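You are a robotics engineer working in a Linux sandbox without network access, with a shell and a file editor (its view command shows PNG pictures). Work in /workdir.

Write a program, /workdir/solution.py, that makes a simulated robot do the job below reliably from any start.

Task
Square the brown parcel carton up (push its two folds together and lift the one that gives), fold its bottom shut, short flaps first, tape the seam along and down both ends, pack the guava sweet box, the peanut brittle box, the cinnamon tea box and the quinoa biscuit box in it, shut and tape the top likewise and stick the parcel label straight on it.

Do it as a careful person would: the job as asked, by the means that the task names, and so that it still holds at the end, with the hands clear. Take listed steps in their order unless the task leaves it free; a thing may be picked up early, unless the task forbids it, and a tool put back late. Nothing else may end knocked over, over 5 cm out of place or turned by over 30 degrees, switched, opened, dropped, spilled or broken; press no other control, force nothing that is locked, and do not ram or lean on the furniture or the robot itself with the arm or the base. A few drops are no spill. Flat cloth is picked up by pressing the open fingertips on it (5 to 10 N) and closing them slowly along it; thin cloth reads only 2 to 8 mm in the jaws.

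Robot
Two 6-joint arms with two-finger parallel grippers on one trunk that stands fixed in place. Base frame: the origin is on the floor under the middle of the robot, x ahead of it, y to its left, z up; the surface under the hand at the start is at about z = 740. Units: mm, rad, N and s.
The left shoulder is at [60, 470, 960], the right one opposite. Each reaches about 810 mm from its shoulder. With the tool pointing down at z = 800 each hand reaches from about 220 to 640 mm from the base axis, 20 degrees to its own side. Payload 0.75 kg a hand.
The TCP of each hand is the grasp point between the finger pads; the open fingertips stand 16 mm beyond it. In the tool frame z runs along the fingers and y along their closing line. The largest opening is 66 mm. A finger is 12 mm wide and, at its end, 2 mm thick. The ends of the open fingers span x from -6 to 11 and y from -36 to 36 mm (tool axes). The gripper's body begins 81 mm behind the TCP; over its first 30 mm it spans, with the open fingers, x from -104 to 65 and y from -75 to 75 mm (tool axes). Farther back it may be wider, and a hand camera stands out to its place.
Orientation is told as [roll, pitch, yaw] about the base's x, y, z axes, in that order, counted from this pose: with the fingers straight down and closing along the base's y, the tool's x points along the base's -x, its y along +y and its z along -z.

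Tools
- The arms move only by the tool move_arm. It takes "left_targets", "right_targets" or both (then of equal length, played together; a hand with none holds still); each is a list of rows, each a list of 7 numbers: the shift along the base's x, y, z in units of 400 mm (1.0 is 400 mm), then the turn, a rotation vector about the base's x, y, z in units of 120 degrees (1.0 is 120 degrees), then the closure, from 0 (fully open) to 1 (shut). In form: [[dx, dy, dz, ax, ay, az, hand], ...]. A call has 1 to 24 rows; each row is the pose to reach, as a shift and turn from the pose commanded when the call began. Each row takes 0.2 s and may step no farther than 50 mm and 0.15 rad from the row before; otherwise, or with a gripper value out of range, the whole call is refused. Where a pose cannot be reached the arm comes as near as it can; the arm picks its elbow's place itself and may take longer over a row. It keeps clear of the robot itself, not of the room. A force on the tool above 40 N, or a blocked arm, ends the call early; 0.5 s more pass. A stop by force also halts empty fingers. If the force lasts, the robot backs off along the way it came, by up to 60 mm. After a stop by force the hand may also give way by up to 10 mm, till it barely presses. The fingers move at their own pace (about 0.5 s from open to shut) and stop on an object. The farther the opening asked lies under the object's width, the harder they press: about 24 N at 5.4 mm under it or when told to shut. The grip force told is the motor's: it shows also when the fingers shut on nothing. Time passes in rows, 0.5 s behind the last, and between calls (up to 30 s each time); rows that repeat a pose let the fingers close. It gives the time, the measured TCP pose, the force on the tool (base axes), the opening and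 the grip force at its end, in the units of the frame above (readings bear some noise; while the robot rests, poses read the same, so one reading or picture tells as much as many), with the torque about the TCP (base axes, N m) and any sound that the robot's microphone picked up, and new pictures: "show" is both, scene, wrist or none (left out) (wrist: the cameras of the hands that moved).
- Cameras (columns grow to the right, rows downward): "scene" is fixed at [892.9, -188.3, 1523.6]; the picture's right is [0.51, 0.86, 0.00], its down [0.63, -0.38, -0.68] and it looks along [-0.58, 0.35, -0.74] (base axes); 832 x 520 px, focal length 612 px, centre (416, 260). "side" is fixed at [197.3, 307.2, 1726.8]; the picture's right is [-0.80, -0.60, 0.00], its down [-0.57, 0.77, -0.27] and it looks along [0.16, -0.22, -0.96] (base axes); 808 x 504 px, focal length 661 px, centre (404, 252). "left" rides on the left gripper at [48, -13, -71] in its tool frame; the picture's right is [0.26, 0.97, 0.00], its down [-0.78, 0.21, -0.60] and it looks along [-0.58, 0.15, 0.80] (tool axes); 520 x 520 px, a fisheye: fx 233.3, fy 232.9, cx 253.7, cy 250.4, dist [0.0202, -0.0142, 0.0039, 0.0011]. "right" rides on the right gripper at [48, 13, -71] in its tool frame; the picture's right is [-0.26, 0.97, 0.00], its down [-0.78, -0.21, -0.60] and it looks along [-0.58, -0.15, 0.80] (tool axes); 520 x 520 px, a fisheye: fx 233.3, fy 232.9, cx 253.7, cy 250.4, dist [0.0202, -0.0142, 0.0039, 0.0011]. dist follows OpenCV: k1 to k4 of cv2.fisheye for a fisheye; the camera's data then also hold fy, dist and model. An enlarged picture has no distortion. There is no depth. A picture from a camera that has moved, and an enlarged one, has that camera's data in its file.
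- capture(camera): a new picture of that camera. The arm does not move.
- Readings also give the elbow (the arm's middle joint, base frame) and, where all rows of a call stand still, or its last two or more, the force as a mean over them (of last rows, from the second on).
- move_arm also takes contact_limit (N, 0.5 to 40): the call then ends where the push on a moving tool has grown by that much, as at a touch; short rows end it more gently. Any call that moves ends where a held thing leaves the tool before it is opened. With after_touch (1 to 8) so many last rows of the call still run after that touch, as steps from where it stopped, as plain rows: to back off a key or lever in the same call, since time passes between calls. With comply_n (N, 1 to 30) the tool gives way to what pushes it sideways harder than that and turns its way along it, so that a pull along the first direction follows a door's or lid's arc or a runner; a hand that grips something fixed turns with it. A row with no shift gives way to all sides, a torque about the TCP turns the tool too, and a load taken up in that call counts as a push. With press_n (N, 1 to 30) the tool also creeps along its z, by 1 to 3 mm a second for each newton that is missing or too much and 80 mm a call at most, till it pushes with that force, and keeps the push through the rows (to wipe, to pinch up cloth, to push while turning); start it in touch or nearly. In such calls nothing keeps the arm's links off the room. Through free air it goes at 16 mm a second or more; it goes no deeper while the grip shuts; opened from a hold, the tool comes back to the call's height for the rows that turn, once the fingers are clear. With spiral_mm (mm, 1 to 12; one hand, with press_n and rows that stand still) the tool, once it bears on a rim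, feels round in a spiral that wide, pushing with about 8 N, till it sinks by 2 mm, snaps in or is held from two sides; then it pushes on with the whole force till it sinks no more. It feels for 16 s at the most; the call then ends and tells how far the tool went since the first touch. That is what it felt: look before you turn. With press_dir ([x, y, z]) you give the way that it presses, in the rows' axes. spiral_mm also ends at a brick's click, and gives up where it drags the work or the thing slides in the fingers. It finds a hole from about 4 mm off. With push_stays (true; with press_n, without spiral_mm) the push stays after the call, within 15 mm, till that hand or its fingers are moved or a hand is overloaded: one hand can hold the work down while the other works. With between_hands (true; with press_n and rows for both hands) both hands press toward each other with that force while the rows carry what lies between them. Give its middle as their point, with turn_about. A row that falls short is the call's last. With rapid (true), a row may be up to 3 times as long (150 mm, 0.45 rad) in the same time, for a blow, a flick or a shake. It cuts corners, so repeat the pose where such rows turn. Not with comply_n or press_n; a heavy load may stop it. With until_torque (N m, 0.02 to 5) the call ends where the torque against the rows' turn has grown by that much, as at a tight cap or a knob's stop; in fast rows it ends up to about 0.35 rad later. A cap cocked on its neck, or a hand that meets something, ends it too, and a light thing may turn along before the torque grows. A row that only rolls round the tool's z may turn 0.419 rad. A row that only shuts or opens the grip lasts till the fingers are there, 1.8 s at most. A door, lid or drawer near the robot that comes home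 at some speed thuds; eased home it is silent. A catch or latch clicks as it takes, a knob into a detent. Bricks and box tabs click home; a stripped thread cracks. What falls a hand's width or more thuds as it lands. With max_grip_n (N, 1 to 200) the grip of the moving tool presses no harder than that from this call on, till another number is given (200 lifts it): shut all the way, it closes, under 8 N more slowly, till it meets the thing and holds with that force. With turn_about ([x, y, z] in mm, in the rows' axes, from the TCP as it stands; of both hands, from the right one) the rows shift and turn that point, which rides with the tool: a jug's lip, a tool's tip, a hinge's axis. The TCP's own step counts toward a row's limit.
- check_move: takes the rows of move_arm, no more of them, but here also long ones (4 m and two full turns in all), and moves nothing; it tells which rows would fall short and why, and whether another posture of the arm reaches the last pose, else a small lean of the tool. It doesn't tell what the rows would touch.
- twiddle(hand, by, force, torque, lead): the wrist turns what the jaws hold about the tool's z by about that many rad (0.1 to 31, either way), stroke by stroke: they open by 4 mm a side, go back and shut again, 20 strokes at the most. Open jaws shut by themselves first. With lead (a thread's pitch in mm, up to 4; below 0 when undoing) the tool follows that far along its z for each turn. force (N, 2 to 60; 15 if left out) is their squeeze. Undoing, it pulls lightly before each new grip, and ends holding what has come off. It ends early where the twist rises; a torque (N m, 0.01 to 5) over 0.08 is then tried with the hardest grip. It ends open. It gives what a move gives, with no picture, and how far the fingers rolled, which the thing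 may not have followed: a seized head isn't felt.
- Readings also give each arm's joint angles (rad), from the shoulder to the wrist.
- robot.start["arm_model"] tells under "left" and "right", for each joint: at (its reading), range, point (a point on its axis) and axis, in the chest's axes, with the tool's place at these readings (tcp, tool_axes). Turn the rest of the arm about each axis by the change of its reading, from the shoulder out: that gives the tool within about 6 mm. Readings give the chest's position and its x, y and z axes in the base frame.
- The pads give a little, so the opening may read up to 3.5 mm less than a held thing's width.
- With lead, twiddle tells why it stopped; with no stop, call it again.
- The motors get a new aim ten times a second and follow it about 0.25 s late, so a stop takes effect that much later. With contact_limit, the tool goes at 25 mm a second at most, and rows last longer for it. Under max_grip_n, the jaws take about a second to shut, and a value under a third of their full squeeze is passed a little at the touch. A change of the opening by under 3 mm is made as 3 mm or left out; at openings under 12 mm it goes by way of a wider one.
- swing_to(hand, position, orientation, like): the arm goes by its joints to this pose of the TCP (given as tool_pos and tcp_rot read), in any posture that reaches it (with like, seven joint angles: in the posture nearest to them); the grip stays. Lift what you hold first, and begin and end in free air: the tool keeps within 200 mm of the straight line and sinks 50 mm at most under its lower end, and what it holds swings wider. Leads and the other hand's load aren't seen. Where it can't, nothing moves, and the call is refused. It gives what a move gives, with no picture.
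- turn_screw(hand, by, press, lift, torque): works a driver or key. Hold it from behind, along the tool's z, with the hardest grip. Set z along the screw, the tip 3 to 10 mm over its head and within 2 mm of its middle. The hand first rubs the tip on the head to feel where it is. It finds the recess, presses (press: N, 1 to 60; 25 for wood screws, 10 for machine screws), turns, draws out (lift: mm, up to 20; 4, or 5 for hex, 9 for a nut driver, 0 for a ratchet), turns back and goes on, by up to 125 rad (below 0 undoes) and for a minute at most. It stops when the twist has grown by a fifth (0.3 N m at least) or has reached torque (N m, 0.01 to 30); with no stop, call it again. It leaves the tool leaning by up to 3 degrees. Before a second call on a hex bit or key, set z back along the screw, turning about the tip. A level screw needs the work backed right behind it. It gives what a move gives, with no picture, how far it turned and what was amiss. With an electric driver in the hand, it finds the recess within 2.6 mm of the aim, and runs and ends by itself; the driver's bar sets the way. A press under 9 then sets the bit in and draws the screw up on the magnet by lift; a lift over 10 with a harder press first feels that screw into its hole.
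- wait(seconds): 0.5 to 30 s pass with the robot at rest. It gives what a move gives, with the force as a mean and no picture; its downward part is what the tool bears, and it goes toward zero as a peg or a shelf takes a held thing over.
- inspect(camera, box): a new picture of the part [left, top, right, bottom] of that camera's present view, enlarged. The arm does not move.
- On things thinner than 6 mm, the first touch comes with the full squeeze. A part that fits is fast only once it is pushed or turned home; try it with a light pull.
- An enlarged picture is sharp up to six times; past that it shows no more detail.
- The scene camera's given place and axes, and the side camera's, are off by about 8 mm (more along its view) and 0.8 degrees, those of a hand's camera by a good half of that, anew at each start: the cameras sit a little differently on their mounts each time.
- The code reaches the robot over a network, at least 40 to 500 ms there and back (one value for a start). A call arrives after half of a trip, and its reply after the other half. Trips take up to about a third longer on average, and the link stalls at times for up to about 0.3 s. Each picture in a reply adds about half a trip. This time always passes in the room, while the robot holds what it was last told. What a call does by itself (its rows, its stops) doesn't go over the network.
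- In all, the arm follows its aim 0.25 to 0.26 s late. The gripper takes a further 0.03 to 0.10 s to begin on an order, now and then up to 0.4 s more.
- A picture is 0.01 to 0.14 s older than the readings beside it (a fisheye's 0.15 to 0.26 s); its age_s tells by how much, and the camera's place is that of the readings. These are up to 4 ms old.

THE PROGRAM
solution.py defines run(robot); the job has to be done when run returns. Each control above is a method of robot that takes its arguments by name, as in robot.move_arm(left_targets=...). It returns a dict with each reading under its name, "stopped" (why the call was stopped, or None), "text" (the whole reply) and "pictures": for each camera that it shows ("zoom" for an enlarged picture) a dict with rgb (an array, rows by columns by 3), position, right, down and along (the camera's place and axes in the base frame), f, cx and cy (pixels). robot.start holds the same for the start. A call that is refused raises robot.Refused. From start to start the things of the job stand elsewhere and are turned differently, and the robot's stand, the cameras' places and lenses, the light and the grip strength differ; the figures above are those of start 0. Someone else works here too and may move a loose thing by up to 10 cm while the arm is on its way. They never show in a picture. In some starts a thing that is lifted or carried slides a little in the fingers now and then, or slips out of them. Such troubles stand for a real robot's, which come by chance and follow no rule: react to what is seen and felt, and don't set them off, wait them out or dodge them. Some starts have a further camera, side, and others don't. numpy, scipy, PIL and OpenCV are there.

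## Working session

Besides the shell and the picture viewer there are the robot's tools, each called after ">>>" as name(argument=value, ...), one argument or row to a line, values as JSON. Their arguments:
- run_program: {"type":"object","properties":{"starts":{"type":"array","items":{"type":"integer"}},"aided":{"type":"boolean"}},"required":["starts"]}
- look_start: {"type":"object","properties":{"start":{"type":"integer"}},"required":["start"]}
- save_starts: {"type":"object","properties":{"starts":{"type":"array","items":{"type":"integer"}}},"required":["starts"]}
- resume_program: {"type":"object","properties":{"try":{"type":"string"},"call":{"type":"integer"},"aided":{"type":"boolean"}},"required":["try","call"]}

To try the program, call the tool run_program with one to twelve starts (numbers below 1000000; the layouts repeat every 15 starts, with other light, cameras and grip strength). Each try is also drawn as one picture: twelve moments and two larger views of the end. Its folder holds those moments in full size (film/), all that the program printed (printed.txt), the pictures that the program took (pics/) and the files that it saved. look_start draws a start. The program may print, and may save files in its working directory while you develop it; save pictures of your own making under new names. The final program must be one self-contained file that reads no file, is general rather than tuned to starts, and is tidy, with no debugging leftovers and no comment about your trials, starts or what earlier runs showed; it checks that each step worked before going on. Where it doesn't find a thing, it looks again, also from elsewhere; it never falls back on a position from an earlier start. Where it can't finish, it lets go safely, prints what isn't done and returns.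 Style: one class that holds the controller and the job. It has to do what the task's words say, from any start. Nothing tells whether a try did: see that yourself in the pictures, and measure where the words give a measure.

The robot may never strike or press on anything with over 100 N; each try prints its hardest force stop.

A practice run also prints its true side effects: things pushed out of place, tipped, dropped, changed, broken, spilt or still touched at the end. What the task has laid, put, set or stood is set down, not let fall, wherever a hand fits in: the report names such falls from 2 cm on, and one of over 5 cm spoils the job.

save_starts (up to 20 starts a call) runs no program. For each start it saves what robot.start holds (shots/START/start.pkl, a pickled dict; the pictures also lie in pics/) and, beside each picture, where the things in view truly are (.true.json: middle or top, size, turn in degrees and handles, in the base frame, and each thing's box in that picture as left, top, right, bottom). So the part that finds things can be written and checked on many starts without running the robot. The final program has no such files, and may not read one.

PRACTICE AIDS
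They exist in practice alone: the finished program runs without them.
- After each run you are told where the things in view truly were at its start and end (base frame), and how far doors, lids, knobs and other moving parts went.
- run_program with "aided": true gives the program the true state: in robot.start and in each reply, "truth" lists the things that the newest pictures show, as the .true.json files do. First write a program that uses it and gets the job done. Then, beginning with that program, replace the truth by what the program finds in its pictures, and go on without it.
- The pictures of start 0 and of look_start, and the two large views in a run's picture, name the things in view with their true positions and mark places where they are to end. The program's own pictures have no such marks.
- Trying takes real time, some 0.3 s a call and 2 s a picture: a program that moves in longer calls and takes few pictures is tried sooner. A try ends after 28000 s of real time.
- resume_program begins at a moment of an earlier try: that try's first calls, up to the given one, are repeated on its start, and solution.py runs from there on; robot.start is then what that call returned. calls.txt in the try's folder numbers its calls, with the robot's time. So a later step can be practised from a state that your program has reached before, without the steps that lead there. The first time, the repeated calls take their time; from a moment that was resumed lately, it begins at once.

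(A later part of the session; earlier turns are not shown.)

```bash
cd /workdir; sed -n '/== 9/,/== 11/p' runs/077_start33/log.txt | cut -c1-200; sed -n '/^27[0-9] /,/^306 /p' runs/077_start33/moves.txt | cut -c1-220; tail -22 runs/077_start33/log.txt | cut -c1-200
```

```text
 260 == 9 lay it on its side t=617/676
 264   loca carton 0 [398.2 275.5   1. ] moved [ 0.  -0.5  0.2] err [1.1 1.  0.1] q70 s98 wall 88/88 b:90,90,90,90 t:?,2,-2,?
 281   loca carton 1 [394.  277.   -0.8] moved [-4.2  1.5 -1.8] err [ 0.2  2.7 -0.1] q74 s99 wall 88/88 b:90,90,90,? t:-1,2,-1,1
 281 == 10 stand it upright t=671/721
 285   loca carton 0 [393.5 276.5  -0.5] moved [-0.5 -0.5  0.2] err [-0.3  2.2  0.1] q73 s98 wall 88/88 b:90,90,90,? t:-1,2,-1,1
 290   conf carton 0 [388.5 269.2  -5.8] moved [-5.  -7.2 -5.2] err [-5.4 -5.1 -5.1] q68 s95 wall ?/88 b:?,90,90,90 t:-1,2,-1,1
 296 !! stopped in row 1 (left hand): the force on the tool passed its limit at 40 N (the readings are from after the stop); the commanded pose is now the measured one
 296 TROUBLE a move was cut short (stopped in row 1 (left hand): the force on the tool passed its limit at 40 N (the readings are from after the stop); the commanded pose is now the measured one) [('<
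 300 !! stopped in row 7 (left hand): the force on the tool passed its limit at 42 N (the readings are from after the stop); the commanded pose is now the measured one
 300 TROUBLE a move was cut short (stopped in row 7 (left hand): the force on the tool passed its limit at 42 N (the readings are from after the stop); the commanded pose is now the measured one) [('w
 306   loca carton 1 [398.2 371.8 -25. ] moved [  4.8  95.2 -24.5] err [-0.8  0.9 -0. ] q71 s98 wall 88/88 b:?,90,?,90 t:-1,-1,0,-1
 306 == 11 pack the guava sweet box t=727/772
270 tip_over 1183 | l [-44.9 113.7 -23.3] lag [-0.  -0.3  0. ] F [ 2.3  9.4 -4.5] w 45.5 | r [ -45.6 -113.9  -27. ] lag [-0.9  0.7 -3.6] F [ 4.8 -1.3 -7.2] w 46.2 
271 tip_over 1183 | l [-20.2 115.5  21.5] lag [0.1 1.5 0.2] F [-2.5  6.8  1. ] w 45.9 | r [ -25.8 -112.3   17.9] lag [-5.4  2.3 -3.2] F [-1.1 -8.3 -2.7] w 46.2 
272 tip_over 1183 | l [ 13.  114.8 -38.6] lag [ 0.9  0.8 -0.2] F [-2.4  7.3  1.2] w 45.9 | r [   7.6 -112.4  -39.8] lag [-4.4  2.2 -1.6] F [ -4.2 -13.8   2.1] w 46.2 
273 tip_over 1183 | l [ 15.1 117.3 -52.8] lag [2.8 3.3 2.4] F [-0.3  9.   3.3] w 45.9 | r [   8.4 -111.1  -46.1] lag [-3.6  3.5  8.9] F [ -6.2 -15.8   7.6] w 45.2 
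274 tip_over 1183 | l [ 13.2 116.  -52.6] lag [ 1.2 -1.   0.6] F [-0.8 -0.8 -2.8] w 45.5 | r [  11.5 -118.   -53. ] lag [-0.6 -0.4  0.3] F [ 5.7  7.  -5.1] w 45.9 
275 tip_over 1183 | l [ 12.9 145.2 -32.6] lag [0.8 1.2 0.7] F [-0.3 -0.1 -3. ] w 45.5 | r [  12.2 -145.1  -34.1] lag [-0.  -0.5 -0.9] F [ 5.8  5.6 -4.1] w 45.9 
276 travel 684 | l [-62.5  53.4 102.3] lag [-0.5  0.6 -0.9] F [ 5.6  0.2 -0.2] w 65.7 
277 travel 684 | l [-88.1  33.3 138.9] lag [ 0.5  0.2 -1.1] F [ 3.4 -1.4  2.4] w 65.7 
278 travel 684 | r [  -6.8 -156.7   30.6] lag [-0.9 -0.6 -0.7] F [ 0.9  0.9 -3.6] w 66.0 
279 travel 684 | r [-105.6 -158.7   76.9] lag [-0.7 -0.6 -0.5] F [ 0.3  0.5 -4.3] w 66.0 
282 travel 684 | l [-90.   31.6 138.7] lag [-0.4  0.1 -1.2] F [ 3.1 -1.   0.9] w 65.7 
283 travel 684 | r [-100.6 -160.9   79.6] lag [-1.6 -0.5  2.1] F [-0.9 -2.8 -1.7] w 66.0 
286 travel 684 | r [   5.5 -493.5  305.9] lag [-0.8  0.  -0.4] F [4.2 2.8 1. ] w 66.0 
287 travel 684 | r [ -90.7 -677.1  343.6] lag [-0.1  0.2 -0.4] F [3.8 1.1 1.8] w 66.0 
288 travel 684 | l [-158.9   26.1  257.1] lag [-1.2  1.7 -1.2] F [-1.4  2.7  0.4] w 65.7 
289 travel 684 | l [-137.9  -66.2  170.9] lag [-0.5 -0.2 -1. ] F [-1.4  4.   2.6] w 65.7 
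291 stand_up 1148 | l [-71.9   0.3 154.4] lag [-0.4  0.3 -0.6] F [-0.5 -1.3  2. ] w 65.7 
292 grasp 1667 | l [-71.3   0.4 156.4] lag [0.1 0.5 1.1] F [-0.6 -2.6  5.9] w 3.6 
293 stand_up 1150 | l [-72.3   0.1 179.6] lag [-0.8  0.1 -0.3] F [0.2 2.6 1. ] w 3.6 
294 stand_up 1151 | l [112.   36.5 142.1] lag [ 1.5 -0.1  0.2] F [-6.4  4.1  0.1] w 3.6 
295 stand_up 1152 | l [113.   37.1 130. ] lag [2.3 0.5 7.1] F [ 0.3  0.3 13.8] w 3.6 
296 release 1677 | l [114.1  37.  129.2] lag [0. 0. 0.] F [ 1.8 -1.4  2.9] w 26.4 
297 withdraw 1713 | l [111.   37.7 129.9] lag [0.6 1.  6.9] F [-0.4 -0.8 -0.3] w 26.4 
298 withdraw 1713 | l [113.1  35.5 151.1] lag [ 2.6 -1.1  9.2] F [ 0.7 -0.9 -2.5] w 26.4 
299 withdraw 1713 | l [-69.5  -4.8 201. ] lag [ 1.8 -4.7 20.6] F [-2.8  2.1 19.7] w 23.1 
300 withdraw 1713 | l [-65.2 -10.6 199.1] lag [0. 0. 0.] F [-0.8  1.   1.5] w 23.4 
302 travel 684 | l [-90.1  31.9 315.2] lag [-0.7  0.  -1.7] F [ 0.6  0.5 -1.4] w 65.7 
303 travel 684 | r [   8.3 -375.   285. ] lag [ 1.4 -0.1 -2.8] F [-3.4 -4.3 -1.3] w 66.0 
304 travel 684 | r [ -99.7 -160.6  253.4] lag [-0.  -0.3 -1.1] F [-1.3 -3.9  0.4] w 66.0 
307 travel 684 | l [-59.9 -11.6 225.9] lag [ 0.6 -1.3  1.5] F [-0.9 -0.2 -3.3] w 65.7 
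308 travel 684 | r [  11.9 -220.4  194.6] lag [ 0.6  0.5 -1.7] F [ 0.1 -9.1 -2.2] w 66.0 
311 travel 684 | l [ -1.1 111.4 110.8] lag [-1.1 -0.5 -0.2] F [-4.8 -2.2 -0.8] w 39.6 
312 shift_carton 1201 | l [  0.2 112.1  25.5] lag [ 0.1  0.1 -0.5] F [0.5 0.8 2.5] w 39.6 
313 grasp 1667 | l [ -0.4 111.7  24.5] lag [-0.4 -0.2 -1.5] F [-1.3 -1.9  2.3] w 2.3 
314 shift_carton 1203 | l [22.1 80.5 25.2] lag [-0.7 -1.1 -0.9] F [-3.7 -0.3  0.7] w 2.3 
315 release 1677 | l [22.4 80.6 25.3] lag [-0.4 -0.9 -0.7] F [-5.3 -1.3  0.5] w 39.3 
316 shift_carton 1205 | l [ 23.1  80.5 111.1] lag [ 0.3 -1.1  0.1] F [-0.1 -0.5 -2.2] w 39.3 
317 travel 684 | l [-60.7   9.2 223. ] lag [ 0.1  0.6 -1.4] F [ 3.6 -0.1  2.4] w 66.0 
318 travel 684 | r [ -36.8 -167.6  161.4] lag [ 2.1 -0.1 -0.6] F [-2.2 -8.3 -0.7] w 66.0 
321 travel 684 | l [-141.4   35.2  240.3] lag [-0.1  0.3 -0.7] F [-2.8 -0.4 -3.2] w 66.0 
322 travel 684 | r [  89.  -481.7   65.6] lag [ 0.4  0.3 -1.2] F [ 2.3  5.8 -1.8] w 66.0 
324 travel 684 | l [-140.9   35.2  240.8] lag [ 0.5  0.3 -0.2] F [-2.6 -0.3 -3.3] w 66.0 
325 travel 684 | r [ 102.2 -469.1  -15.2] lag [ 2.8  1.  -0. ] F [-3.7 -6.4  0.3] w 66.0 
327 carry 1501 | r [  99.  -468.8  -75.7] lag [-0.6  0.3 -0.5] F [0.2 1.  2.2] w 66.0 
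328 grasp 1667 | r [  98.9 -468.5  -76.3] lag [-0.7  0.6 -1.1] F [-0.2 -0.8  3.5] w 49.8 
329 carry 1506 | r [  99.  -469.1  -18.1] lag [-0.6 -0.  -2.9] F [ 0.5  0.5 -5.3] w 49.8 
330 travel 684 | r [  66.6 -330.8  -27.8] lag [ 0.7 -0.8 -1.9] F [-3.5 -7.9  0. ] w 49.8 
331 travel 684 | r [  24.7 -237.5  -27.2] lag [ 1.8  2.  -3. ] F [ -3.6 -12.1  -1.7] w 49.8 
332 carry 1508 | r [  23.1 -241.   -70.8] lag [ 0.2 -1.4  1.4] F [-0.3  2.2  0.4] w 49.8 
333 carry 1511 | r [  22.9 -240.7  -83.7] lag [-0.  -1.1  1.5] F [-1.3 -6.   2.5] w 49.8 
334 release 1677 | r [  23.6 -240.   -82.4] lag [ 0.6 -0.4  2.8] F [ 0.3  3.4 -0.1] w 56.8 
335 carry 1514 | r [  23.3 -239.4  -19.9] lag [0.4 0.1 4.3] F [ 0.6  0.1 -2.9] w 56.8 
336 travel 684 | l [-60.6   5.2 223.7] lag [ 0.5 -0.4 -0.8] F [ 3.9 -0.6  2. ] w 66.0 
337 travel 684 | r [  -2.7 -185.7   76.5] lag [ 2.3  0.1 -1.6] F [ 1.9 11.5  0. ] w 65.7 
338 travel 684 | r [ -26.7 -170.   159.9] lag [ 2.9 -0.5 -2. ] F [ 2.5 11.8  0.5] w 65.7 
341 travel 684 | r [ 141.9 -492.1  221.1] lag [ 1.9 -0.1  0.1] F [3.4 5.2 1.4] w 65.7 
342 travel 684 | r [  66.7 -737.2  239.9] lag [ 1.5  0.6 -1.1] F [3.2 1.8 1.3] w 65.7 
343 travel 684 | l [   7.9 -233.1   61. ] lag [-0.5 -1.3  0.3] F [-4.7  2.5  0.4] w 66.0 
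345 travel 684 | r [  66.1 -738.3  239.5] lag [ 0.9 -0.5 -1.5] F [2.  1.4 1. ] w 65.7 
346 travel 684 | l [  32.  -252.   -23.5] lag [0.6 1.5 1. ] F [-5.6  4.9  0.7] w 66.0 
348 travel 684 | l [-60.6   5.9 223.8] lag [ 0.4  0.5 -0.7] F [ 4.4 -0.3  1.1] w 66.0 
349 travel 684 | r [ 129.8 -410.7  206.9] lag [ 1.6 -2.8 -3.2] F [-3.2 -5.7 -2.7] w 65.7 
350 travel 684 | r [ -28.2 -168.6  162.8] lag [0.7 1.  0.9] F [ -1.7 -10.   -1. ] w 65.7 
353 travel 684 | r [ 148.  -493.5  220.6] lag [ 3.9 -0.8 -0.2] F [4.1 5.  1.8] w 65.7 
354 travel 684 | r [  74.  -738.4  240.1] lag [ 2.5  0.4 -0.9] F [3.9 1.4 1.6] w 65.7 
355 travel 684 | l [  12.5 -236.1   61. ] lag [0.8 0.3 0.2] F [-4.   3.1  0. ] w 66.0 
357 travel 684 | r [  73.3 -739.3  239.6] lag [ 1.8 -0.4 -1.4] F [3.9 2.  1.5] w 65.7 
358 travel 684 | l [  28.4 -253.5  -23.6] lag [0.  0.8 0.9] F [-5.5  3.7  0.8] w 66.0 
360 carry 1501 | l [  24.7 -254.5  -86.6] lag [-1.3  0.8 -2.1] F [-0.9  1.3  1.9] w 66.0 
361 grasp 1667 | l [  24.1 -253.4  -88.7] lag [-1.9  1.8 -4.2] F [-3.2  2.5  2.7] w 49.5 
362 carry 1506 | l [  24.5 -255.2  -27.2] lag [-1.5  0.1 -2.7] F [ 2.1 -1.3 -4.9] w 49.5 
363 travel 684 | l [ -38. -144.  161.] lag [-0.1  0.3 -3. ] F [ 6.1 -2.9 -0.9] w 49.5 
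364 travel 684 | l [ 23.9  39.4 134.2] lag [-0.3  0.4 -2.8] F [ 5.5  0.2 -1.1] w 49.5 
365 carry 1508 | l [ 33.7  38.5 -55.5] lag [ 0.4 -0.4  2.4] F [-4.4 -0.5  0.4] w 49.5 
366 carry 1511 | l [ 36.3  38.9 -66.9] lag [ 1.9 -0.1  2. ] F [-3.   0.5  0.3] w 49.5 
367 release 1677 | l [ 37.2  39.2 -66.6] lag [2.8 0.2 2.3] F [-3.6  0.3  1.9] w 57.4 
368 carry 1514 | l [ 24.2  39.5 139. ] lag [-0.2  0.6  1.8] F [ 1.6 -0.5 -3.3] w 57.4 
370 travel 684 | l [-61.9   5.6 223.3] lag [-0.7  0.9 -1.2] F [ 4.  -0.2  1.3] w 65.3 
371 travel 684 | r [ 132.6 -407.5  209.4] lag [ 0.5  0.1 -1.2] F [-4.  -5.1 -2.6] w 65.7 
372 travel 684 | r [ -27.  -169.   161.1] lag [ 0.5  0.8 -0.8] F [-1.8 -9.  -0.8] w 65.7 
375 travel 684 | l [-134.7   38.4  240.7] lag [ 0.   0.5 -0.3] F [-4.  -1.1 -3.5] w 65.3 
376 travel 684 | r [  90.3 -596.8   60.9] lag [ 1.1  0.6 -1.3] F [ 3.4  3.4 -1.2] w 65.7 
378 travel 684 | l [-134.4   38.3  241.6] lag [0.3 0.4 0.6] F [-1.4  0.  -1.7] w 65.3 
379 travel 684 | r [ 102.9 -588.8  -18.5] lag [ 0.8  0.8 -0.3] F [-4.1 -3.7  0.2] w 65.7 
381 carry 1501 | r [ 102.5 -588.   -77.9] lag [0.2 0.5 0.3] F [1.5 1.2 1.4] w 65.7 
382 grasp 1667 | r [ 101.2 -588.8  -79.8] lag [-1.  -0.3 -1.6] F [1.  2.1 3.9] w 44.6 
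383 carry 1506 | r [ 103.2 -587.4  -20.9] lag [ 0.9  1.2 -2.6] F [-0.2  0.4 -5. ] w 44.6 
384 travel 684 | r [  85.8 -384.    -6.2] lag [ 1.5 -0.2 -2.3] F [-5.  -6.5 -0.6] w 44.6 
385 travel 684 | r [  15.3 -243.5  -28.2] lag [ 2.   2.2 -1. ] F [-0.8 -1.4  0.2] w 44.6 
386 carry 1508 | r [  12.9 -246.3  -75.1] lag [-0.2 -0.5  0.1] F [-2.  -7.2  0.7] w 44.6 
387 carry 1511 | r [  13.4 -244.7  -84.3] lag [0.2 1.  3.9] F [0.8 1.2 1.3] w 44.6 
388 release 1677 | r [  13.7 -245.9  -87.2] lag [ 0.5 -0.2  1.1] F [1.4 3.6 1.5] w 52.5 
389 carry 1514 | r [  13.4 -244.6  -23.7] lag [0.2 1.1 3.5] F [ 2.   3.8 -2.6] w 52.5 
390 travel 684 | l [-61.1   8.8 223.8] lag [-0.3  0.3 -0.6] F [ 4.4 -0.3  3.1] w 65.3 
391 travel 684 | r [ -11.5 -187.7   73.4] lag [ 2.   0.1 -3.1] F [ 3.3 12.5 -0.4] w 66.0 
392 travel 684 | r [ -36.8 -166.9  159.6] lag [ 1.7  0.8 -2.4] F [ 2.5 10.2 -0.9] w 66.0 
395 travel 684 | r [ 118.9 -512.4  221.6] lag [ 2.5 -0.5 -1.7] F [4.2 5.6 2. ] w 66.0 
396 travel 684 | r [  29.9 -745.7  238.7] lag [ 2.3  0.5 -2.3] F [3.6 2.3 2.5] w 66.0 
397 travel 684 | l [   1.3 -238.7   55.6] lag [ 0.7 -0.1 -0.6] F [-3.6  2.8  0.7] w 65.3 
399 travel 684 | r [  29.1 -746.3  238.1] lag [ 1.7 -0.1 -2.9] F [2.9 1.6 1. ] w 66.0 
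400 travel 684 | l [  19.  -260.8  -26.9] lag [-0.1 -0.6  0.6] F [-6.8  4.9  0.9] w 65.3 
402 carry 1501 | l [  13.6 -258.8  -87.2] lag [-0.3  0.9  0.3] F [ 1.  -0.5  2.3] w 65.3 
403 grasp 1667 | l [  12.  -258.3  -89.9] lag [-1.8  1.3 -2.4] F [-3.4  3.4  1.7] w 44.6 
404 carry 1506 | l [  13.5 -259.7  -29.7] lag [-0.3 -0.1 -2.3] F [ 0.4 -0.7 -4.3] w 44.6 
405 travel 684 | l [  52.6 -104.   221.9] lag [-0.9  1.  -2.3] F [ 5.3 -1.6  0.7] w 44.6 
406 travel 684 | l [ 23.2 -37.6 135.2] lag [-0.2  1.4  1.8] F [ 1.5 -0.1  1.5] w 44.6 
407 carry 1508 | l [ 30.2 -41.5 -64.6] lag [-1.9 -2.5 -2.9] F [-4.  -0.2  1.9] w 44.6 
408 carry 1511 | l [ 33.1 -41.4 -73.7] lag [-0.  -2.4 -1. ] F [-6. -0.  5.] w 44.6 
409 release 1677 | l [ 34.5 -41.3 -74.3] lag [ 1.2 -2.3 -1.6] F [-2.4 -0.9  1.8] w 51.5 
410 carry 1514 | l [ 23.  -40.1 131.5] lag [-0.2 -1.2 -1.7] F [ 0.8  0.8 -2.8] w 51.5 
412 travel 684 | l [-61.4  10.  223.2] lag [-0.6  1.8 -1.2] F [3.4 0.8 1.1] w 65.3 
413 travel 684 | r [ 109.4 -418.   211.1] lag [-0.  -1.  -0.5] F [-3.9 -4.7 -1.2] w 66.0 
414 travel 684 | r [ -36.8 -166.2  162.1] lag [0.7 1.7 0.2] F [-1.6 -9.2 -1.2] w 66.0 
417 travel 684 | l [ -0.4 111.8 111.7] lag [-0.4 -0.2  0.7] F [-4.3 -1.3 -0.5] w 39.6 
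418 shift_carton 1201 | l [  0.7 112.9  25.1] lag [ 0.7  0.9 -0.9] F [-0.   0.7  2. ] w 39.6 
419 grasp 1667 | l [  0.8 112.8  24.6] lag [ 0.7  0.8 -1.4] F [ 1.3 -1.4  6.2] w 2.6 
420 shift_carton 1203 | l [  9.7 113.7  25.4] lag [-0.5  1.2 -0.6] F [-4.9 -0.7  1. ] w 2.3 
421 release 1677 | l [ 10.2 113.8  25.3] lag [ 0.   1.3 -0.7] F [-0.9  0.   1. ] w 39.3 
422 shift_carton 1205 | l [  9.1 113.6 109.1] lag [-1.1  1.1 -1.9] F [ 1.2 -0.1 -2.2] w 39.3 
423 travel 684 | l [-60.7  10.  223.8] lag [ 0.1  1.4 -0.7] F [ 4.3 -0.5  2.8] w 66.0 
424 travel 684 | r [ -35.6 -166.7  160.1] lag [ 3.3  1.  -1.8] F [ 2.8 11.5  0.1] w 66.0 
427 travel 684 | l [-136.    30.5  240.6] lag [ 0.2  0.6 -0.4] F [-3.1 -0.5 -3.1] w 66.0 
428 travel 684 | r [ 187.  -453.1   63.4] lag [ 0.8 -0.2 -1.8] F [ 4.   4.5 -0.4] w 66.0 
430 travel 684 | l [-135.8   30.4  241.2] lag [0.4 0.4 0.2] F [-2.1 -0.6 -2.5] w 66.0 
431 travel 684 | r [ 199.6 -442.6  -14.1] lag [ 2.7  0.3 -0.9] F [-6.4 -8.8 -0.1] w 66.0 
433 carry 1501 | r [ 197.5 -441.2  -74.1] lag [ 1.   1.3 -0.9] F [0.9 1.5 2.2] w 66.0 
434 grasp 1667 | r [ 196.2 -442.7  -77.8] lag [-0.2 -0.  -4.6] F [-1.  -2.   1.7] w 48.8 
435 carry 1506 | r [ 197.  -442.4  -16.3] lag [ 0.6  0.2 -3.1] F [ 0.9  2.4 -3.8] w 48.8 
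436 travel 684 | r [ 115.2 -321.4  -26.5] lag [ 1.9  1.1 -1. ] F [-4.1 -9.7 -0.7] w 48.8 
437 travel 684 | r [  36.1 -239.2  -26.1] lag [ 2.6  2.1 -3.8] F [-1.5 -5.7 -1.3] w 48.8 
438 carry 1508 | r [  32.3 -238.2  -64.9] lag [-1.3  3.   5.3] F [1.4 1.6 1.7] w 48.8 
439 carry 1511 | r [  32.6 -235.8  -72.8] lag [-1.   5.2 10.3] F [ -3.7 -11.6   8.2] w 48.8 
440 release 1677 | r [  32.8 -236.3  -72. ] lag [-0.8  4.8 11.1] F [ 0.2 -1.9  0.6] w 57.1 
441 carry 1514 | r [  32.8 -236.8  -16.8] lag [-0.8  4.2  5.3] F [ 0.7  0.3 -3.3] w 57.1 
442 travel 684 | l [-61.4   4.8 223.8] lag [-0.2  0.6 -0.6] F [4.1 0.1 2.3] w 66.0 
443 travel 684 | r [   3.2 -186.    77.6] lag [ 1.4  1.  -1.2] F [ 3.1 14.   0.4] w 66.0 
444 travel 684 | r [ -22.3 -169.7  160.1] lag [ 2.8  0.6 -1.8] F [ 1.8 13.1  0.7] w 66.0 
447 travel 684 | r [ 160.1 -488.8  221.1] lag [ 2.9  0.7 -0.2] F [3.7 5.7 1.5] w 66.0 
448 travel 684 | r [  90.6 -738.1  240. ] lag [ 1.8  0.7 -1. ] F [3.4 1.8 0.6] w 66.0 
449 travel 684 | l [  22.2 -234.7   58.9] lag [ 1.   0.3 -0.1] F [-3.4  1.9  0.9] w 66.0 
451 travel 684 | r [  89.8 -738.6  239.2] lag [ 1.   0.2 -1.8] F [2.3 2.7 1.1] w 66.0 
452 travel 684 | l [  37.9 -247.2  -21.8] lag [0.1 0.8 0.7] F [-6.   4.1  0.1] w 66.0 
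454 travel 684 | l [-62.    3.7 222.4] lag [-0.9  0.1 -2. ] F [4.8 0.1 2.2] w 66.0 
455 travel 684 | r [ 141.1 -404.8  209.2] lag [-1.5  0.7 -1.5] F [-2.  -5.4 -2.1] w 66.0 
456 travel 684 | r [ -21.7 -170.9  160.9] lag [ 2.  -0.5 -1. ] F [-1.4 -8.6 -0.7] w 66.0 
459 travel 684 | r [ 158.9 -487.7  222.2] lag [2.  2.  0.9] F [2.8 4.7 1.4] w 66.0 
460 travel 684 | r [  89.3 -738.   240.1] lag [ 0.7  0.9 -0.9] F [3.3 2.3 1.9] w 66.0 
461 travel 684 | l [ 113.8 -250.7   58.9] lag [-0.6 -0.4 -0.1] F [-5.6  2.6  0.6] w 66.0 
< truncated lines 161-513 >
....5 -2.7] w 21.8 
907 tape_right 1459 | l [  1.8 266.6 244.5] lag [-3.   0.7 -1. ] F [-3.9 -3.3 -5.7] w 21.8 
908 lift_off 1411 | r [ -62.3 -112.    57.4] lag [ 1.1  0.7 -1.6] F [-1.   9.9 -1.7] w 19.5 
909 travel 684 | l [-66.3 465.2 108.9] lag [ 0.1 -0.8 -1.2] F [ 0.7 -0.4 -2.2] w 21.8 
910 travel 684 | l [ 40.7 325.5   3.7] lag [-0.9 -1.3 -1.2] F [ 0.1 -0.5 -1.9] w 21.8 
911 put_back 1693 | l [ 42.6 327.3 -80. ] lag [1.  0.4 0.9] F [-3.4 -1.2  1.8] w 21.8 
912 release 1677 | l [ 43.5 327.4 -79.7] lag [1.8 0.6 1.2] F [-2.2 -1.   1. ] w 45.5 
913 put_back 1695 | l [ 41.6 326.2   4.7] lag [ 0.  -0.7 -0.4] F [ 0.7  0.3 -4.3] w 45.5 
914 travel 684 | l [ 29.8 235.8 148. ] lag [-0.4  0.8 -0.3] F [ 1.1  0.2 -3.3] w 65.7 
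915 travel 684 | l [-52.5  14.2 176.6] lag [0.7 0.9 2.8] F [ 1.8 -0.6 -1.4] w 65.7 
916 travel 684 | r [ -8.5 -75.8 148.6] lag [-0.2 -0.1 -1.3] F [ 1.8  5.6 -6.3] w 66.0 
917 travel 684 | r [  24.2 -157.5  114.7] lag [-1.8  0.1 -1.4] F [ 2.2  4.9 -1.9] w 66.0 
920 travel 684 | l [ -0.2 169.2 161.6] lag [-0.2  1.6  0.3] F [-4.6 -3.7 -0.7] w 65.7 
922 travel 684 | r [   0.1 -167.3  160.6] lag [ 0.   0.3 -0.6] F [-1.2  1.1 -3.4] w 66.0 
924 travel 684 | l [-13.5 242.2  86.8] lag [-0.3 -0.6  0.2] F [ 4.9  3.3 -0.7] w 65.7 
925 travel 684 | l [-24.3 292.4  77.2] lag [-0.7  0.6 -0.7] F [ 4.9  3.  -1.2] w 65.7 
927 travel 684 | l [  0.4 392.5  64. ] lag [-0.1 -0.2 -0.6] F [ 0.1 -0.3  2.8] w 52.8 
928 travel 684 | l [ 42.9 329.7   3.5] lag [-1.7 -0.9 -1.4] F [-0.3 -0.5  1.4] w 52.8 
930 take_gun 1357 | l [ 46.6 330.9 -80.8] lag [1.9 0.2 1.1] F [-2.  -1.   3.6] w 52.8 
931 grasp 1667 | l [ 46.7 331.  -80.9] lag [2.  0.3 1. ] F [-2.8 -1.   2.2] w 21.8 
932 take_gun 1365 | l [ 42.8 329.6  -0.7] lag [-1.7 -1.  -5.5] F [ 0.7  0.7 -9.3] w 21.8 
933 travel 684 | l [-84.5 454.6 105.1] lag [ 0.5 -0.2 -2. ] F [ 1.2  0.8 -8. ] w 21.8 
934 travel 684 | l [  9.9 264.  244.4] lag [ 0.7 -0.  -0.4] F [ 1.6  0.  -6.6] w 21.8 
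936 travel 684 | r [  -8.3 -125.   125.5] lag [ 0.9 -0.6 -0.2] F [0.4 0.8 2.1] w 63.0 
937 travel 684 | r [  -0.6 -104.    93.5] lag [-0.6 -0.9 -3.4] F [-1.1 -3.3  0.6] w 63.0 
938 tape_left 1422 | r [  0.6 -76.5  58.3] lag [ 0.6 -0.5  2.2] F [-2.5 -7.2  2.4] w 63.0 
939 tape_left 1423 | r [ -1.3 -58.2   8.7] lag [-1.3 -0.3  6.6] F [-0.8 -4.1 21.5] w 45.9 
940 tape_left 1426 | l [  4.3 319.9   3.5] lag [-1.1  1.8  2.3] F [-2.6 -5.  -1.4] w 21.8 
942 tape_left 1429 heard: rip | l [  3.9 294.9   0.3] lag [-0.  -1.9 -1. ] F [ 2.8  9.  -9.1] w 21.8 | r [ -3.7 -56.6   8.7] lag [-3.7  1.4  6.6] F [-0.3 -3.3 18.9] w 45.9 
944 tape_left 1430 heard: rip, rip | l [  3.5 289.5  54.9] lag [-0.2 -7.3  0.3] F [ 3.9  7.5 -7. ] w 21.8 
946 tape_left 1431 | l [  5.  256.3 144.8] lag [ 1.   0.1 -0.5] F [ 4.1  4.2 -6.3] w 21.8 | r [ -0.1 -56.1   9. ] lag [-0.2  1.9  6.8] F [-1.2 -1.7 14.3] w 45.9 
947 tape_left 1431 | l [  5.1 163.5 191.6] lag [ 1.   0.6 -2.1] F [ 4.9  3.5 -3.3] w 21.8 | r [ -0.  -56.1   9. ] lag [-0.1  1.9  6.8] F [-1.1 -1.4 14.5] w 45.9 
948 tape_left 1432 | l [  2.9 165.1 183.1] lag [-1.1  2.1 -0.5] F [-0.6  2.2  6.8] w 21.8 
949 tape_left 1433 heard: rip, rip, rip | l [  2.9  21.3 191.9] lag [-1.   4.  -2.3] F [-3.3  1.6  2.3] w 21.8 
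950 lift_off 1411 | r [ -5.2 -95.7  58.6] lag [0.3 0.  1.6] F [ 2.4  8.9 -4.1] w 45.9 
951 travel 684 | r [-73.3 -90.6  51.6] lag [-0.4 -0.6 -0.4] F [ 1.3 -9.8  0.3] w 20.1 
952 tape_right 1448 | r [-59.  -72.8  13.6] lag [-1.   2.1  9.5] F [ -1.  -13.6  19.2] w 18.2 
953 tape_right 1449 heard: rip, rip, rip | l [   3.3 -108.7  191.7] lag [-0.6  3.9 -2.5] F [-3.4  3.1  2.5] w 21.8 
954 tape_right 1450 | l [   2.8 -202.3  189.8] lag [-1.1  1.1  1. ] F [-4.1  6.  -5.5] w 21.8 
956 tape_right 1452 heard: snap | l [  -7.2 -234.4  101.7] lag [-1.   1.1 -0.3] F [-1.2  1.8 -3.1] w 21.8 
957 tape_right 1454 heard: rip | l [  -6.1 -208.   100.5] lag [ 0.2  3.6 -1.3] F [  4.8 -12.5  -5.3] w 22.4 
958 tape_right 1457 | l [  -3.6 -208.7  102.4] lag [2.6 6.6 0.5] F [-3.3  0.7 -5. ] w 22.4 
959 tape_right 1457 | l [  -5.7 -205.9   99.5] lag [ 0.6  4.3 -2.4] F [  4.3 -11.1  -5.6] w 22.8 
960 tape_right 1457 | l [  -2.4 -206.4  112.4] lag [ 3.9  7.4 -1.6] F [ 0.3 -5.5 -8.4] w 22.8 
961 tape_right 1457 heard: snap, rip, rip | l [  -3.1 -204.6  125. ] lag [ 3.1  6.  -1. ] F [ 2.4 -6.2 -8.3] w 22.8 
962 tape_right 1457 | l [  -2.7 -204.9  136.6] lag [ 3.6  6.1 -1.3] F [ 1.7 -6.4 -8. ] w 22.8 
963 tape_right 1457 heard: rip | l [  -3.6 -203.8  147.6] lag [ 2.6  5.2 -0.3] F [ 3.  -8.2 -7.5] w 22.8 
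964 tape_right 1457 | l [  -2.9 -204.2  154.4] lag [ 3.3  6.8 -0.6] F [ 1.9 -7.1 -7.9] w 22.8 
965 tape_right 1458 | l [   4.9 -184.   197.8] lag [ 0.8  0.4 -2.4] F [ 3.9 -5.8 -3. ] w 21.8 
966 tape_right 1459 heard: snap | l [  4.3  39.5 235.9] lag [ 0.2  2.3 -0.9] F [ 5.9 -0.4 -4. ] w 21.8 
967 tape_right 1459 | l [  3.5 266.4 243.5] lag [-0.7  1.  -0.1] F [-3.4 -3.6 -6.4] w 21.8 
968 lift_off 1411 | r [ -62.8 -112.1   57.7] lag [ 0.7  0.6 -1.3] F [-0.2 10.9 -3.1] w 20.1 
969 travel 684 | l [-61.7 462.  107.3] lag [-0.  -0.6 -0.3] F [ 0.6 -0.8 -2. ] w 21.8 
970 travel 684 | l [ 40.8 326.5   2. ] lag [-1.  -1.2 -2.9] F [ 0.2 -0.3 -2.9] w 21.8 
971 put_back 1693 | l [ 44.2 328.3 -78.8] lag [2.2 0.6 2. ] F [-2.1 -0.9  0.4] w 21.8 
972 release 1677 | l [ 44.9 328.5 -77.6] lag [2.9 0.8 3.1] F [-1.5  0.1  1.6] w 45.5 
973 put_back 1695 | l [ 42.8 327.3   6.3] lag [ 0.8 -0.3  1.2] F [ 1.2  0.  -4.9] w 45.5 
974 travel 684 | l [ 30.9 236.3 148.6] lag [0.3 1.1 0.4] F [ 1.4  0.2 -3.2] w 65.7 
975 travel 684 | l [-53.1  14.2 173.9] lag [0.1 0.8 0.2] F [ 1.1  0.3 -2.7] w 65.7 
976 travel 684 | r [ -8.2 -75.6 147.7] lag [ 0.1  0.3 -1.6] F [ 1.7  5.4 -6.3] w 66.0 
977 travel 684 | r [  25. -157.  115.] lag [-1.1  0.6 -1.2] F [ 3.3  8.9 -1.5] w 66.0 
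980 travel 684 | l [  0.1 167.3 161.9] lag [ 0.1 -0.2  0.6] F [-4.9 -3.3 -1.8] w 65.7 
982 travel 684 | r [   1.  -167.8  159.4] lag [ 1.  -0.2 -1.8] F [-0.1  0.2 -4.1] w 66.0 
984 travel 684 | l [-14.6 241.8  86.9] lag [-1.  -0.5  0.2] F [ 4.2  3.3 -0.3] w 65.7 
985 travel 684 | l [-24.3 290.4  78. ] lag [ 0.4 -0.6  0.1] F [5.5 3.6 0.5] w 65.7 
987 travel 684 | l [-54.4  12.5 173.2] lag [-1.  -0.7 -0.5] F [ 2.  -0.2 -2.4] w 65.7 
988 travel 684 | r [  25.6 -157.4  114.9] lag [-1.2  0.  -1.3] F [ 0.  -1.2  0.9] w 66.0 
991 travel 684 | l [-142.8  101.3  242.8] lag [0.1 0.8 1.8] F [ 0.7 -0.  -2.5] w 65.7 
992 travel 684 | r [ 248.2 -326.    87.4] lag [ 0.4 -1.  -1.1] F [ 6.   7.1 -0.5] w 66.0 
994 travel 684 | r [  65.1 -672.3  240.4] lag [-0.7 -0.4 -0.6] F [3.5 2.8 1.9] w 66.0 
995 travel 684 | l [ 145.2 -135.8  125.3] lag [-2.3  2.   0.3] F [-5.   0.7  1.1] w 29.7 
996 travel 684 | l [ 201.9 -251.8   -3.4] lag [-0.2 -1.   1.7] F [-3.7  3.4  3.8] w 29.7 
998 take_label 1608 | l [ 247.8 -265.4  -28.1] lag [-0.5 -0.5 -0.1] F [-5.6  3.2  3.7] w 29.7 
999 grasp 1667 | l [ 249.8 -265.8  -22.8] lag [ 1.4 -0.9  5. ] F [-6.6  3.1  5.7] w 0.0 
1000 take_label 1613 | l [ 241.  -260.7  -22. ] lag [2.5 2.1 2.8] F [ 8.1 -5.3 -3.6] w 0.0 
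1001 take_label 1613 | l [ 209.3 -255.2  -15. ] lag [ 0.2  1.6 -2. ] F [ 6.1 -3.9 -5.4] w 0.0 
1002 take_label 1613 | l [ 204.7 -254.5   79.3] lag [ 0.5  1.2 -2.6] F [ 6.7 -3.7 -3.9] w 0.0 
1004 travel 684 | l [122.1 -98.9 145.6] lag [1.1 1.7 0.3] F [ 6.1 -0.8 -3.2] w 0.0 
1005 travel 684 | l [-32.6  26.5  89.9] lag [ 0.4 -0.5 -0.1] F [-4.3 -2.3  1.4] w 0.0 
1006 lay_label 1627 | l [-32.8  28.1  51. ] lag [0.2 1.  1.1] F [0.4 0.1 2.3] w 0.0 
1007 lay_label 1629 | l [-32.8  41.5  12. ] lag [ 0.3 -1.6  1. ] F [ 5.   0.5 -2.2] w 0.0 
1008 travel 684 | r [  99.  -246.8  178.2] lag [-2.2 -0.3 -1. ] F [-4.  -5.9 -0.2] w 0.0 
1009 travel 684 | r [-33.2 -34.6  50.4] lag [-0.2  0.4  0.3] F [-3.3 -4.6  3.7] w 0.0 
1010 lay_label 1633 | r [-33.8 -32.9  10.7] lag [-0.8  2.   8.5] F [-0.6 -1.9 12.3] w 0.0 
1011 release 1677 | l [-33.1  42.9  13.3] lag [-0.2 -0.1  2.4] F [ 3.9  0.9 -2. ] w 13.2 
1012 lay_label 1635 | l [-33.8  75.8   9.3] lag [-0.4 -9.2 -0.6] F [-3.  -6.2 -1.4] w 13.2 
1013 lay_label 1636 | l [-32.6 131.2  60.9] lag [0.4 1.1 1. ] F [ 0.7  0.1 -3.3] w 13.2 
1014 lay_label 1637 | r [-35.  -35.3  45.1] lag [-1.9 -0.2 -4.7] F [-0.2  1.4 -3.3] w 0.0 
1015 travel 684 | l [165.7 123.4 243.3] lag [-0.7  0.8 -1.4] F [ 6.7  1.1 -1.1] w 66.0 
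1016 travel 684 | l [-53.5  15.3 173.7] lag [-0.3  1.9 -0.1] F [ 3.9 -0.6  1.2] w 66.0 
1017 travel 684 | r [  25.8 -156.6  115.1] lag [-0.7  0.9 -1.1] F [ 3.4  8.2 -1.6] w 66.0 
1020 travel 684 | r [  93.8 -507.9  209.4] lag [-0.2  1.6  2.3] F [4.2 4.2 0.7] w 66.0 
1021 travel 684 | r [  49.4 -731.6  240.3] lag [-0.1 -0.7 -0.7] F [4.1 2.8 1.7] w 66.0 
1022 travel 684 | l [-9.3 44.9 30. ] lag [ 0.7 -0.1  0. ] F [-3.9 -0.3 -0.1] w 0.0 
1023 press_label 1647 | l [-11.7  45.8   5.2] lag [-1.7  0.9  3.2] F [-5.6  0.  21.3] w 0.0 
1024 press_label 1648 | l [-11.1  45.2  30.8] lag [-1.2  0.2  0.8] F [ 1.4  0.4 -4.1] w 0.0 
1025 travel 684 | l [-9.6  1.  29.3] lag [ 0.4  0.9 -0.7] F [0.9 0.6 1.4] w 0.0 
1026 press_label 1647 | l [-11.8   0.2   5. ] lag [-1.8  0.2  3. ] F [-4.9  0.1 19.1] w 0.0 
1027 press_label 1648 | l [-9.6 -0.2 31. ] lag [ 0.4 -0.2  1. ] F [ 0.2  0.  -3.8] w 0.0 
1028 travel 684 | l [-10.  -43.8  28.9] lag [ 0.   1.2 -1.1] F [0.2 0.4 1.6] w 0.0 
1029 press_label 1647 | l [-11.3 -44.    5.1] lag [-1.3  1.   3.1] F [-5.5  1.6 16.1] w 0.0 
1030 press_label 1648 | l [-10.4 -45.5  30.4] lag [-0.4 -0.5  0.4] F [ 0.5 -0.6 -3.7] w 0.0 
1031 travel 684 | l [-55.2 -44.6  30. ] lag [0.9 0.3 0. ] F [ 5.  -0.1 -1. ] w 0.0 
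1032 press_label 1647 | l [-58.7 -44.1   3.4] lag [-2.6  0.9  1.4] F [-4.2  1.3 21. ] w 0.0 
1033 press_label 1648 | l [-56.2 -44.4  29.9] lag [-0.2  0.6 -0.1] F [ 1.4  0.1 -3.4] w 0.0 
1034 travel 684 | l [-55.    0.2  29.4] lag [ 1.   0.2 -0.6] F [-0.2 -0.5  1.5] w 0.0 
1035 press_label 1647 | l [-58.3   1.8   3.6] lag [-2.2  1.8  1.6] F [-3.2  2.2 19.2] w 0.0 
1036 press_label 1648 | l [-55.9   0.5  29.9] lag [ 0.2  0.4 -0.1] F [ 0.1 -1.  -3.3] w 0.0 
1037 travel 684 | l [-56.2  44.9  29.7] lag [-0.2 -0.2 -0.3] F [ 0.6 -0.6  2.4] w 0.0 
1038 press_label 1647 | l [-58.8  46.    3.6] lag [-2.8  1.   1.6] F [-3.   1.4 18.7] w 0.0 
1039 press_label 1648 | l [-56.4  46.   29.9] lag [-0.4  1.1 -0.1] F [ 0.6  0.6 -4.2] w 0.0 
1040 travel 684 | l [-54.3   8.2 172.7] lag [ 0.1  0.6 -1.1] F [3.4 0.4 0.4] w 65.7 
1041 travel 684 | r [ 121.3 -383.2  183.3] lag [ 0.6  0.4 -0.6] F [-2.7 -5.2 -1.6] w 66.0 
1042 travel 684 | r [ -30.3 -156.2  117. ] lag [0.4 0.5 0.8] F [-1.7 -6.3  1.2] w 66.0 
1045 travel 684 | l [-14.5  -2.1 149.1] lag [-0.7  1.1  0.4] F [-4.3  0.5 -1.7] w 65.7 
1047 travel 684 | l [-54.1   9.  172.5] lag [ 0.2  0.6 -1.2] F [ 4.4 -0.2  1.4] w 65.7 
1048 travel 684 | r [ -33.  -156.3  112.4] lag [-0.4  0.  -3.8] F [ 1.7 11.1 -0.9] w 66.0 
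1051 travel 684 | r [ 128.8 -497.8  204.2] lag [ 1.8  0.2 -1.5] F [4.1 5.5 1.7] w 66.0 
1052 travel 684 | r [  40.3 -729.9  239.7] lag [-0.1  1.2 -1.3] F [3.5 2.3 2.4] w 66.0 
1053 travel 684 | l [-10.1  45.   29.7] lag [-0.1  0.  -0.3] F [-3.9 -0.8 -0.2] w 0.0 
1054 press_label 1647 | l [-11.8  45.6   5.3] lag [-1.8  0.6  3.3] F [-3.5  1.1 22.2] w 0.0 
1055 press_label 1648 | l [-9.6 45.7 29.9] lag [ 0.4  0.8 -0.1] F [ 0.6 -0.5 -3.1] w 0.0 
1056 travel 684 | l [-10.    0.6  30. ] lag [-0.   0.6  0. ] F [0. 0. 3.] w 0.0 
1057 press_label 1647 | l [-11.4   0.2   5.1] lag [-1.3  0.1  3.1] F [-4.8  1.6 22.1] w 0.0 
1058 press_label 1648 | l [-9.9 -0.4 30.5] lag [ 0.1 -0.4  0.5] F [ 1.2 -0.6 -3.2] w 0.0 
1059 travel 684 | l [-11.6 -43.9  28.3] lag [-1.6  1.1 -1.7] F [-1.2 -0.2  1. ] w 0.0 
1060 press_label 1647 | l [-12.  -44.1   5.3] lag [-2.   0.9  3.3] F [-3.6  2.  18. ] w 0.0 
1061 press_label 1648 | l [ -9.8 -45.6  30.8] lag [ 0.3 -0.6  0.8] F [ 0.6 -0.3 -3.1] w 0.0 
1062 travel 684 | l [-55.7 -43.9  30.6] lag [0.3 1.1 0.6] F [ 4.9 -0.  -1.1] w 0.0 
1063 press_label 1647 | l [-58.4 -44.7   3.5] lag [-2.4  0.2  1.5] F [-3.   2.9 19.7] w 0.0 
1064 press_label 1648 | l [-57.  -45.4  29. ] lag [-1.  -0.3 -1. ] F [ 1.1 -0.5 -4.1] w 0.0 
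1065 travel 684 | l [-56.5  -1.1  29.6] lag [-0.6 -1.2 -0.4] F [-0.2  0.8  2.2] w 0.0 
1066 press_label 1647 | l [-58.4   1.3   3.7] lag [-2.3  1.3  1.7] F [-4.6  1.5 18. ] w 0.0 
1067 press_label 1648 | l [-55.6   1.5  30.8] lag [0.5 1.5 0.8] F [ 1.7 -1.  -3.6] w 0.0 
1068 travel 684 | l [-56.4  44.4  30.2] lag [-0.4 -0.6  0.2] F [ 0.8 -0.8  2.5] w 0.0 
1069 press_label 1647 | l [-59.   46.1   3.4] lag [-2.9  1.1  1.4] F [-4.1  2.2 20.3] w 0.0 
1070 press_label 1648 | l [-56.4  46.4  30.4] lag [-0.4  1.4  0.4] F [ 1.   0.5 -3.3] w 0.0 
1071 travel 684 | l [-55.2   8.8 172. ] lag [-0.8  0.6 -1.8] F [2.6 0.4 0.6] w 66.0 
1072 travel 684 | r [ 114.2 -384.6  182. ] lag [-1.5  0.4 -1.9] F [-4.  -5.1 -0.9] w 66.0 
1073 travel 684 | r [ -32.2 -155.5  116.3] lag [0.4 0.9 0.1] F [-0.6 -6.7 -0.2] w 66.0 
1076 travel 684 | l [-14.3  -3.9 148.5] lag [-0.5 -0.7 -0.2] F [-4.   0.9 -2. ] w 66.0 
1078 travel 684 | l [-137.7   49.9  243.2] lag [-0.7 -0.2  2.2] F [ 2.4  0.  -0.6] w 66.0 
1079 travel 684 | r [ 127.1 -497.3  206.4] lag [ 0.1 -0.5  0.3] F [4.2 5.  0.4] w 66.0 
1080 travel 684 | r [  38.3 -729.7  241.4] lag [-1.2  0.6  0.4] F [3.3 2.6 2. ] w 66.0 
 979   loca carton 0 [409.2 267.  -15.2] moved [ 0.   0.8 -0.2] err [ 0.2  3.5 -0.8] q70 s98 wall 88/88 b:?,?,90,90 t:90,90,90,90
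 981   tape False 104 97 98 102 95 96 86 70 61 57 64 60 47 32 14 0 13 23 16 7 12
 981   tape True 88 94 93 95
 983   tape True 90 88 90 95 100 104 105 101 104 106 104 102 97 94 94 95 95 96 94 93 95
 983   tape True 89 90 84 89
 983 == 20 put the tape gun back t=2406/2759
 986   loca gun 0 [487.5 555.2  17.5] moved [ 1.5 -4.   4. ] err [-1.5  1.1 -0.5] q89 s93 
 986 == 21 take the label t=2413/2764
 990   loca carton 0 [408.8 265.8 -15.1] moved [-0.5 -1.2  0.1] err [-0.2  2.2 -0.6] q68 s98 wall 88/88 b:?,?,90,90 t:90,90,90,90
 993   loca label 0 [617.8 -74.  -26.8] moved [-3.  -2.  -0.4] err [-0.2  1.   0.2] q85 s70 
 997   conf label 0 [615.5 -74.  -27.2] moved [-2.2  0.  -0.5] err [-2.5  1.  -0.2] q81 s82 
1003   label ('left', -5, 1) True 0.0
1003 == 22 lay it on the top t=2454/2795
1014 == 23 stick it on straight t=2486/2842
1019   loca carton 0 [419.5 322.2 -13.5] moved [10.8 56.5  1.6] err [ 0.8  2.2 -0.7] q68 s98 wall 88/88 b:?,90,90,90 t:96,93,91,88
1044   loca carton 0 [419.8 320.8 -12.9] moved [ 0.2 -1.5  0.6] err [0.4 1.1 0.1] q69 s98 wall 88/88 b:?,?,90,90 t:94,93,90,88
1046   pressed False (np.float64(0.3523041814365332), array([-2. ,  1. , -1.4])) [-33.7   6.9  -2. ]
1050   loca carton 0 [420.5 321.8 -12.9] moved [0.8 1.  0. ] err [1.2 2.1 0.1] q71 s98 wall 88/88 b:?,?,90,90 t:94,93,90,88
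1075   loca carton 0 [419.8 321.  -12.8] moved [-0.8 -0.8  0.1] err [0.4 1.3 0.2] q70 s98 wall 88/88 b:?,?,90,90 t:93,93,90,88
1077   pressed False (np.float64(0.4193818714390119), array([ 0. ,  4.8, -1.9])) [-33.7   6.9  -2. ]
1077 FAILED stick it on straight it does not come out right
1080 END stage 23 t=2630
```

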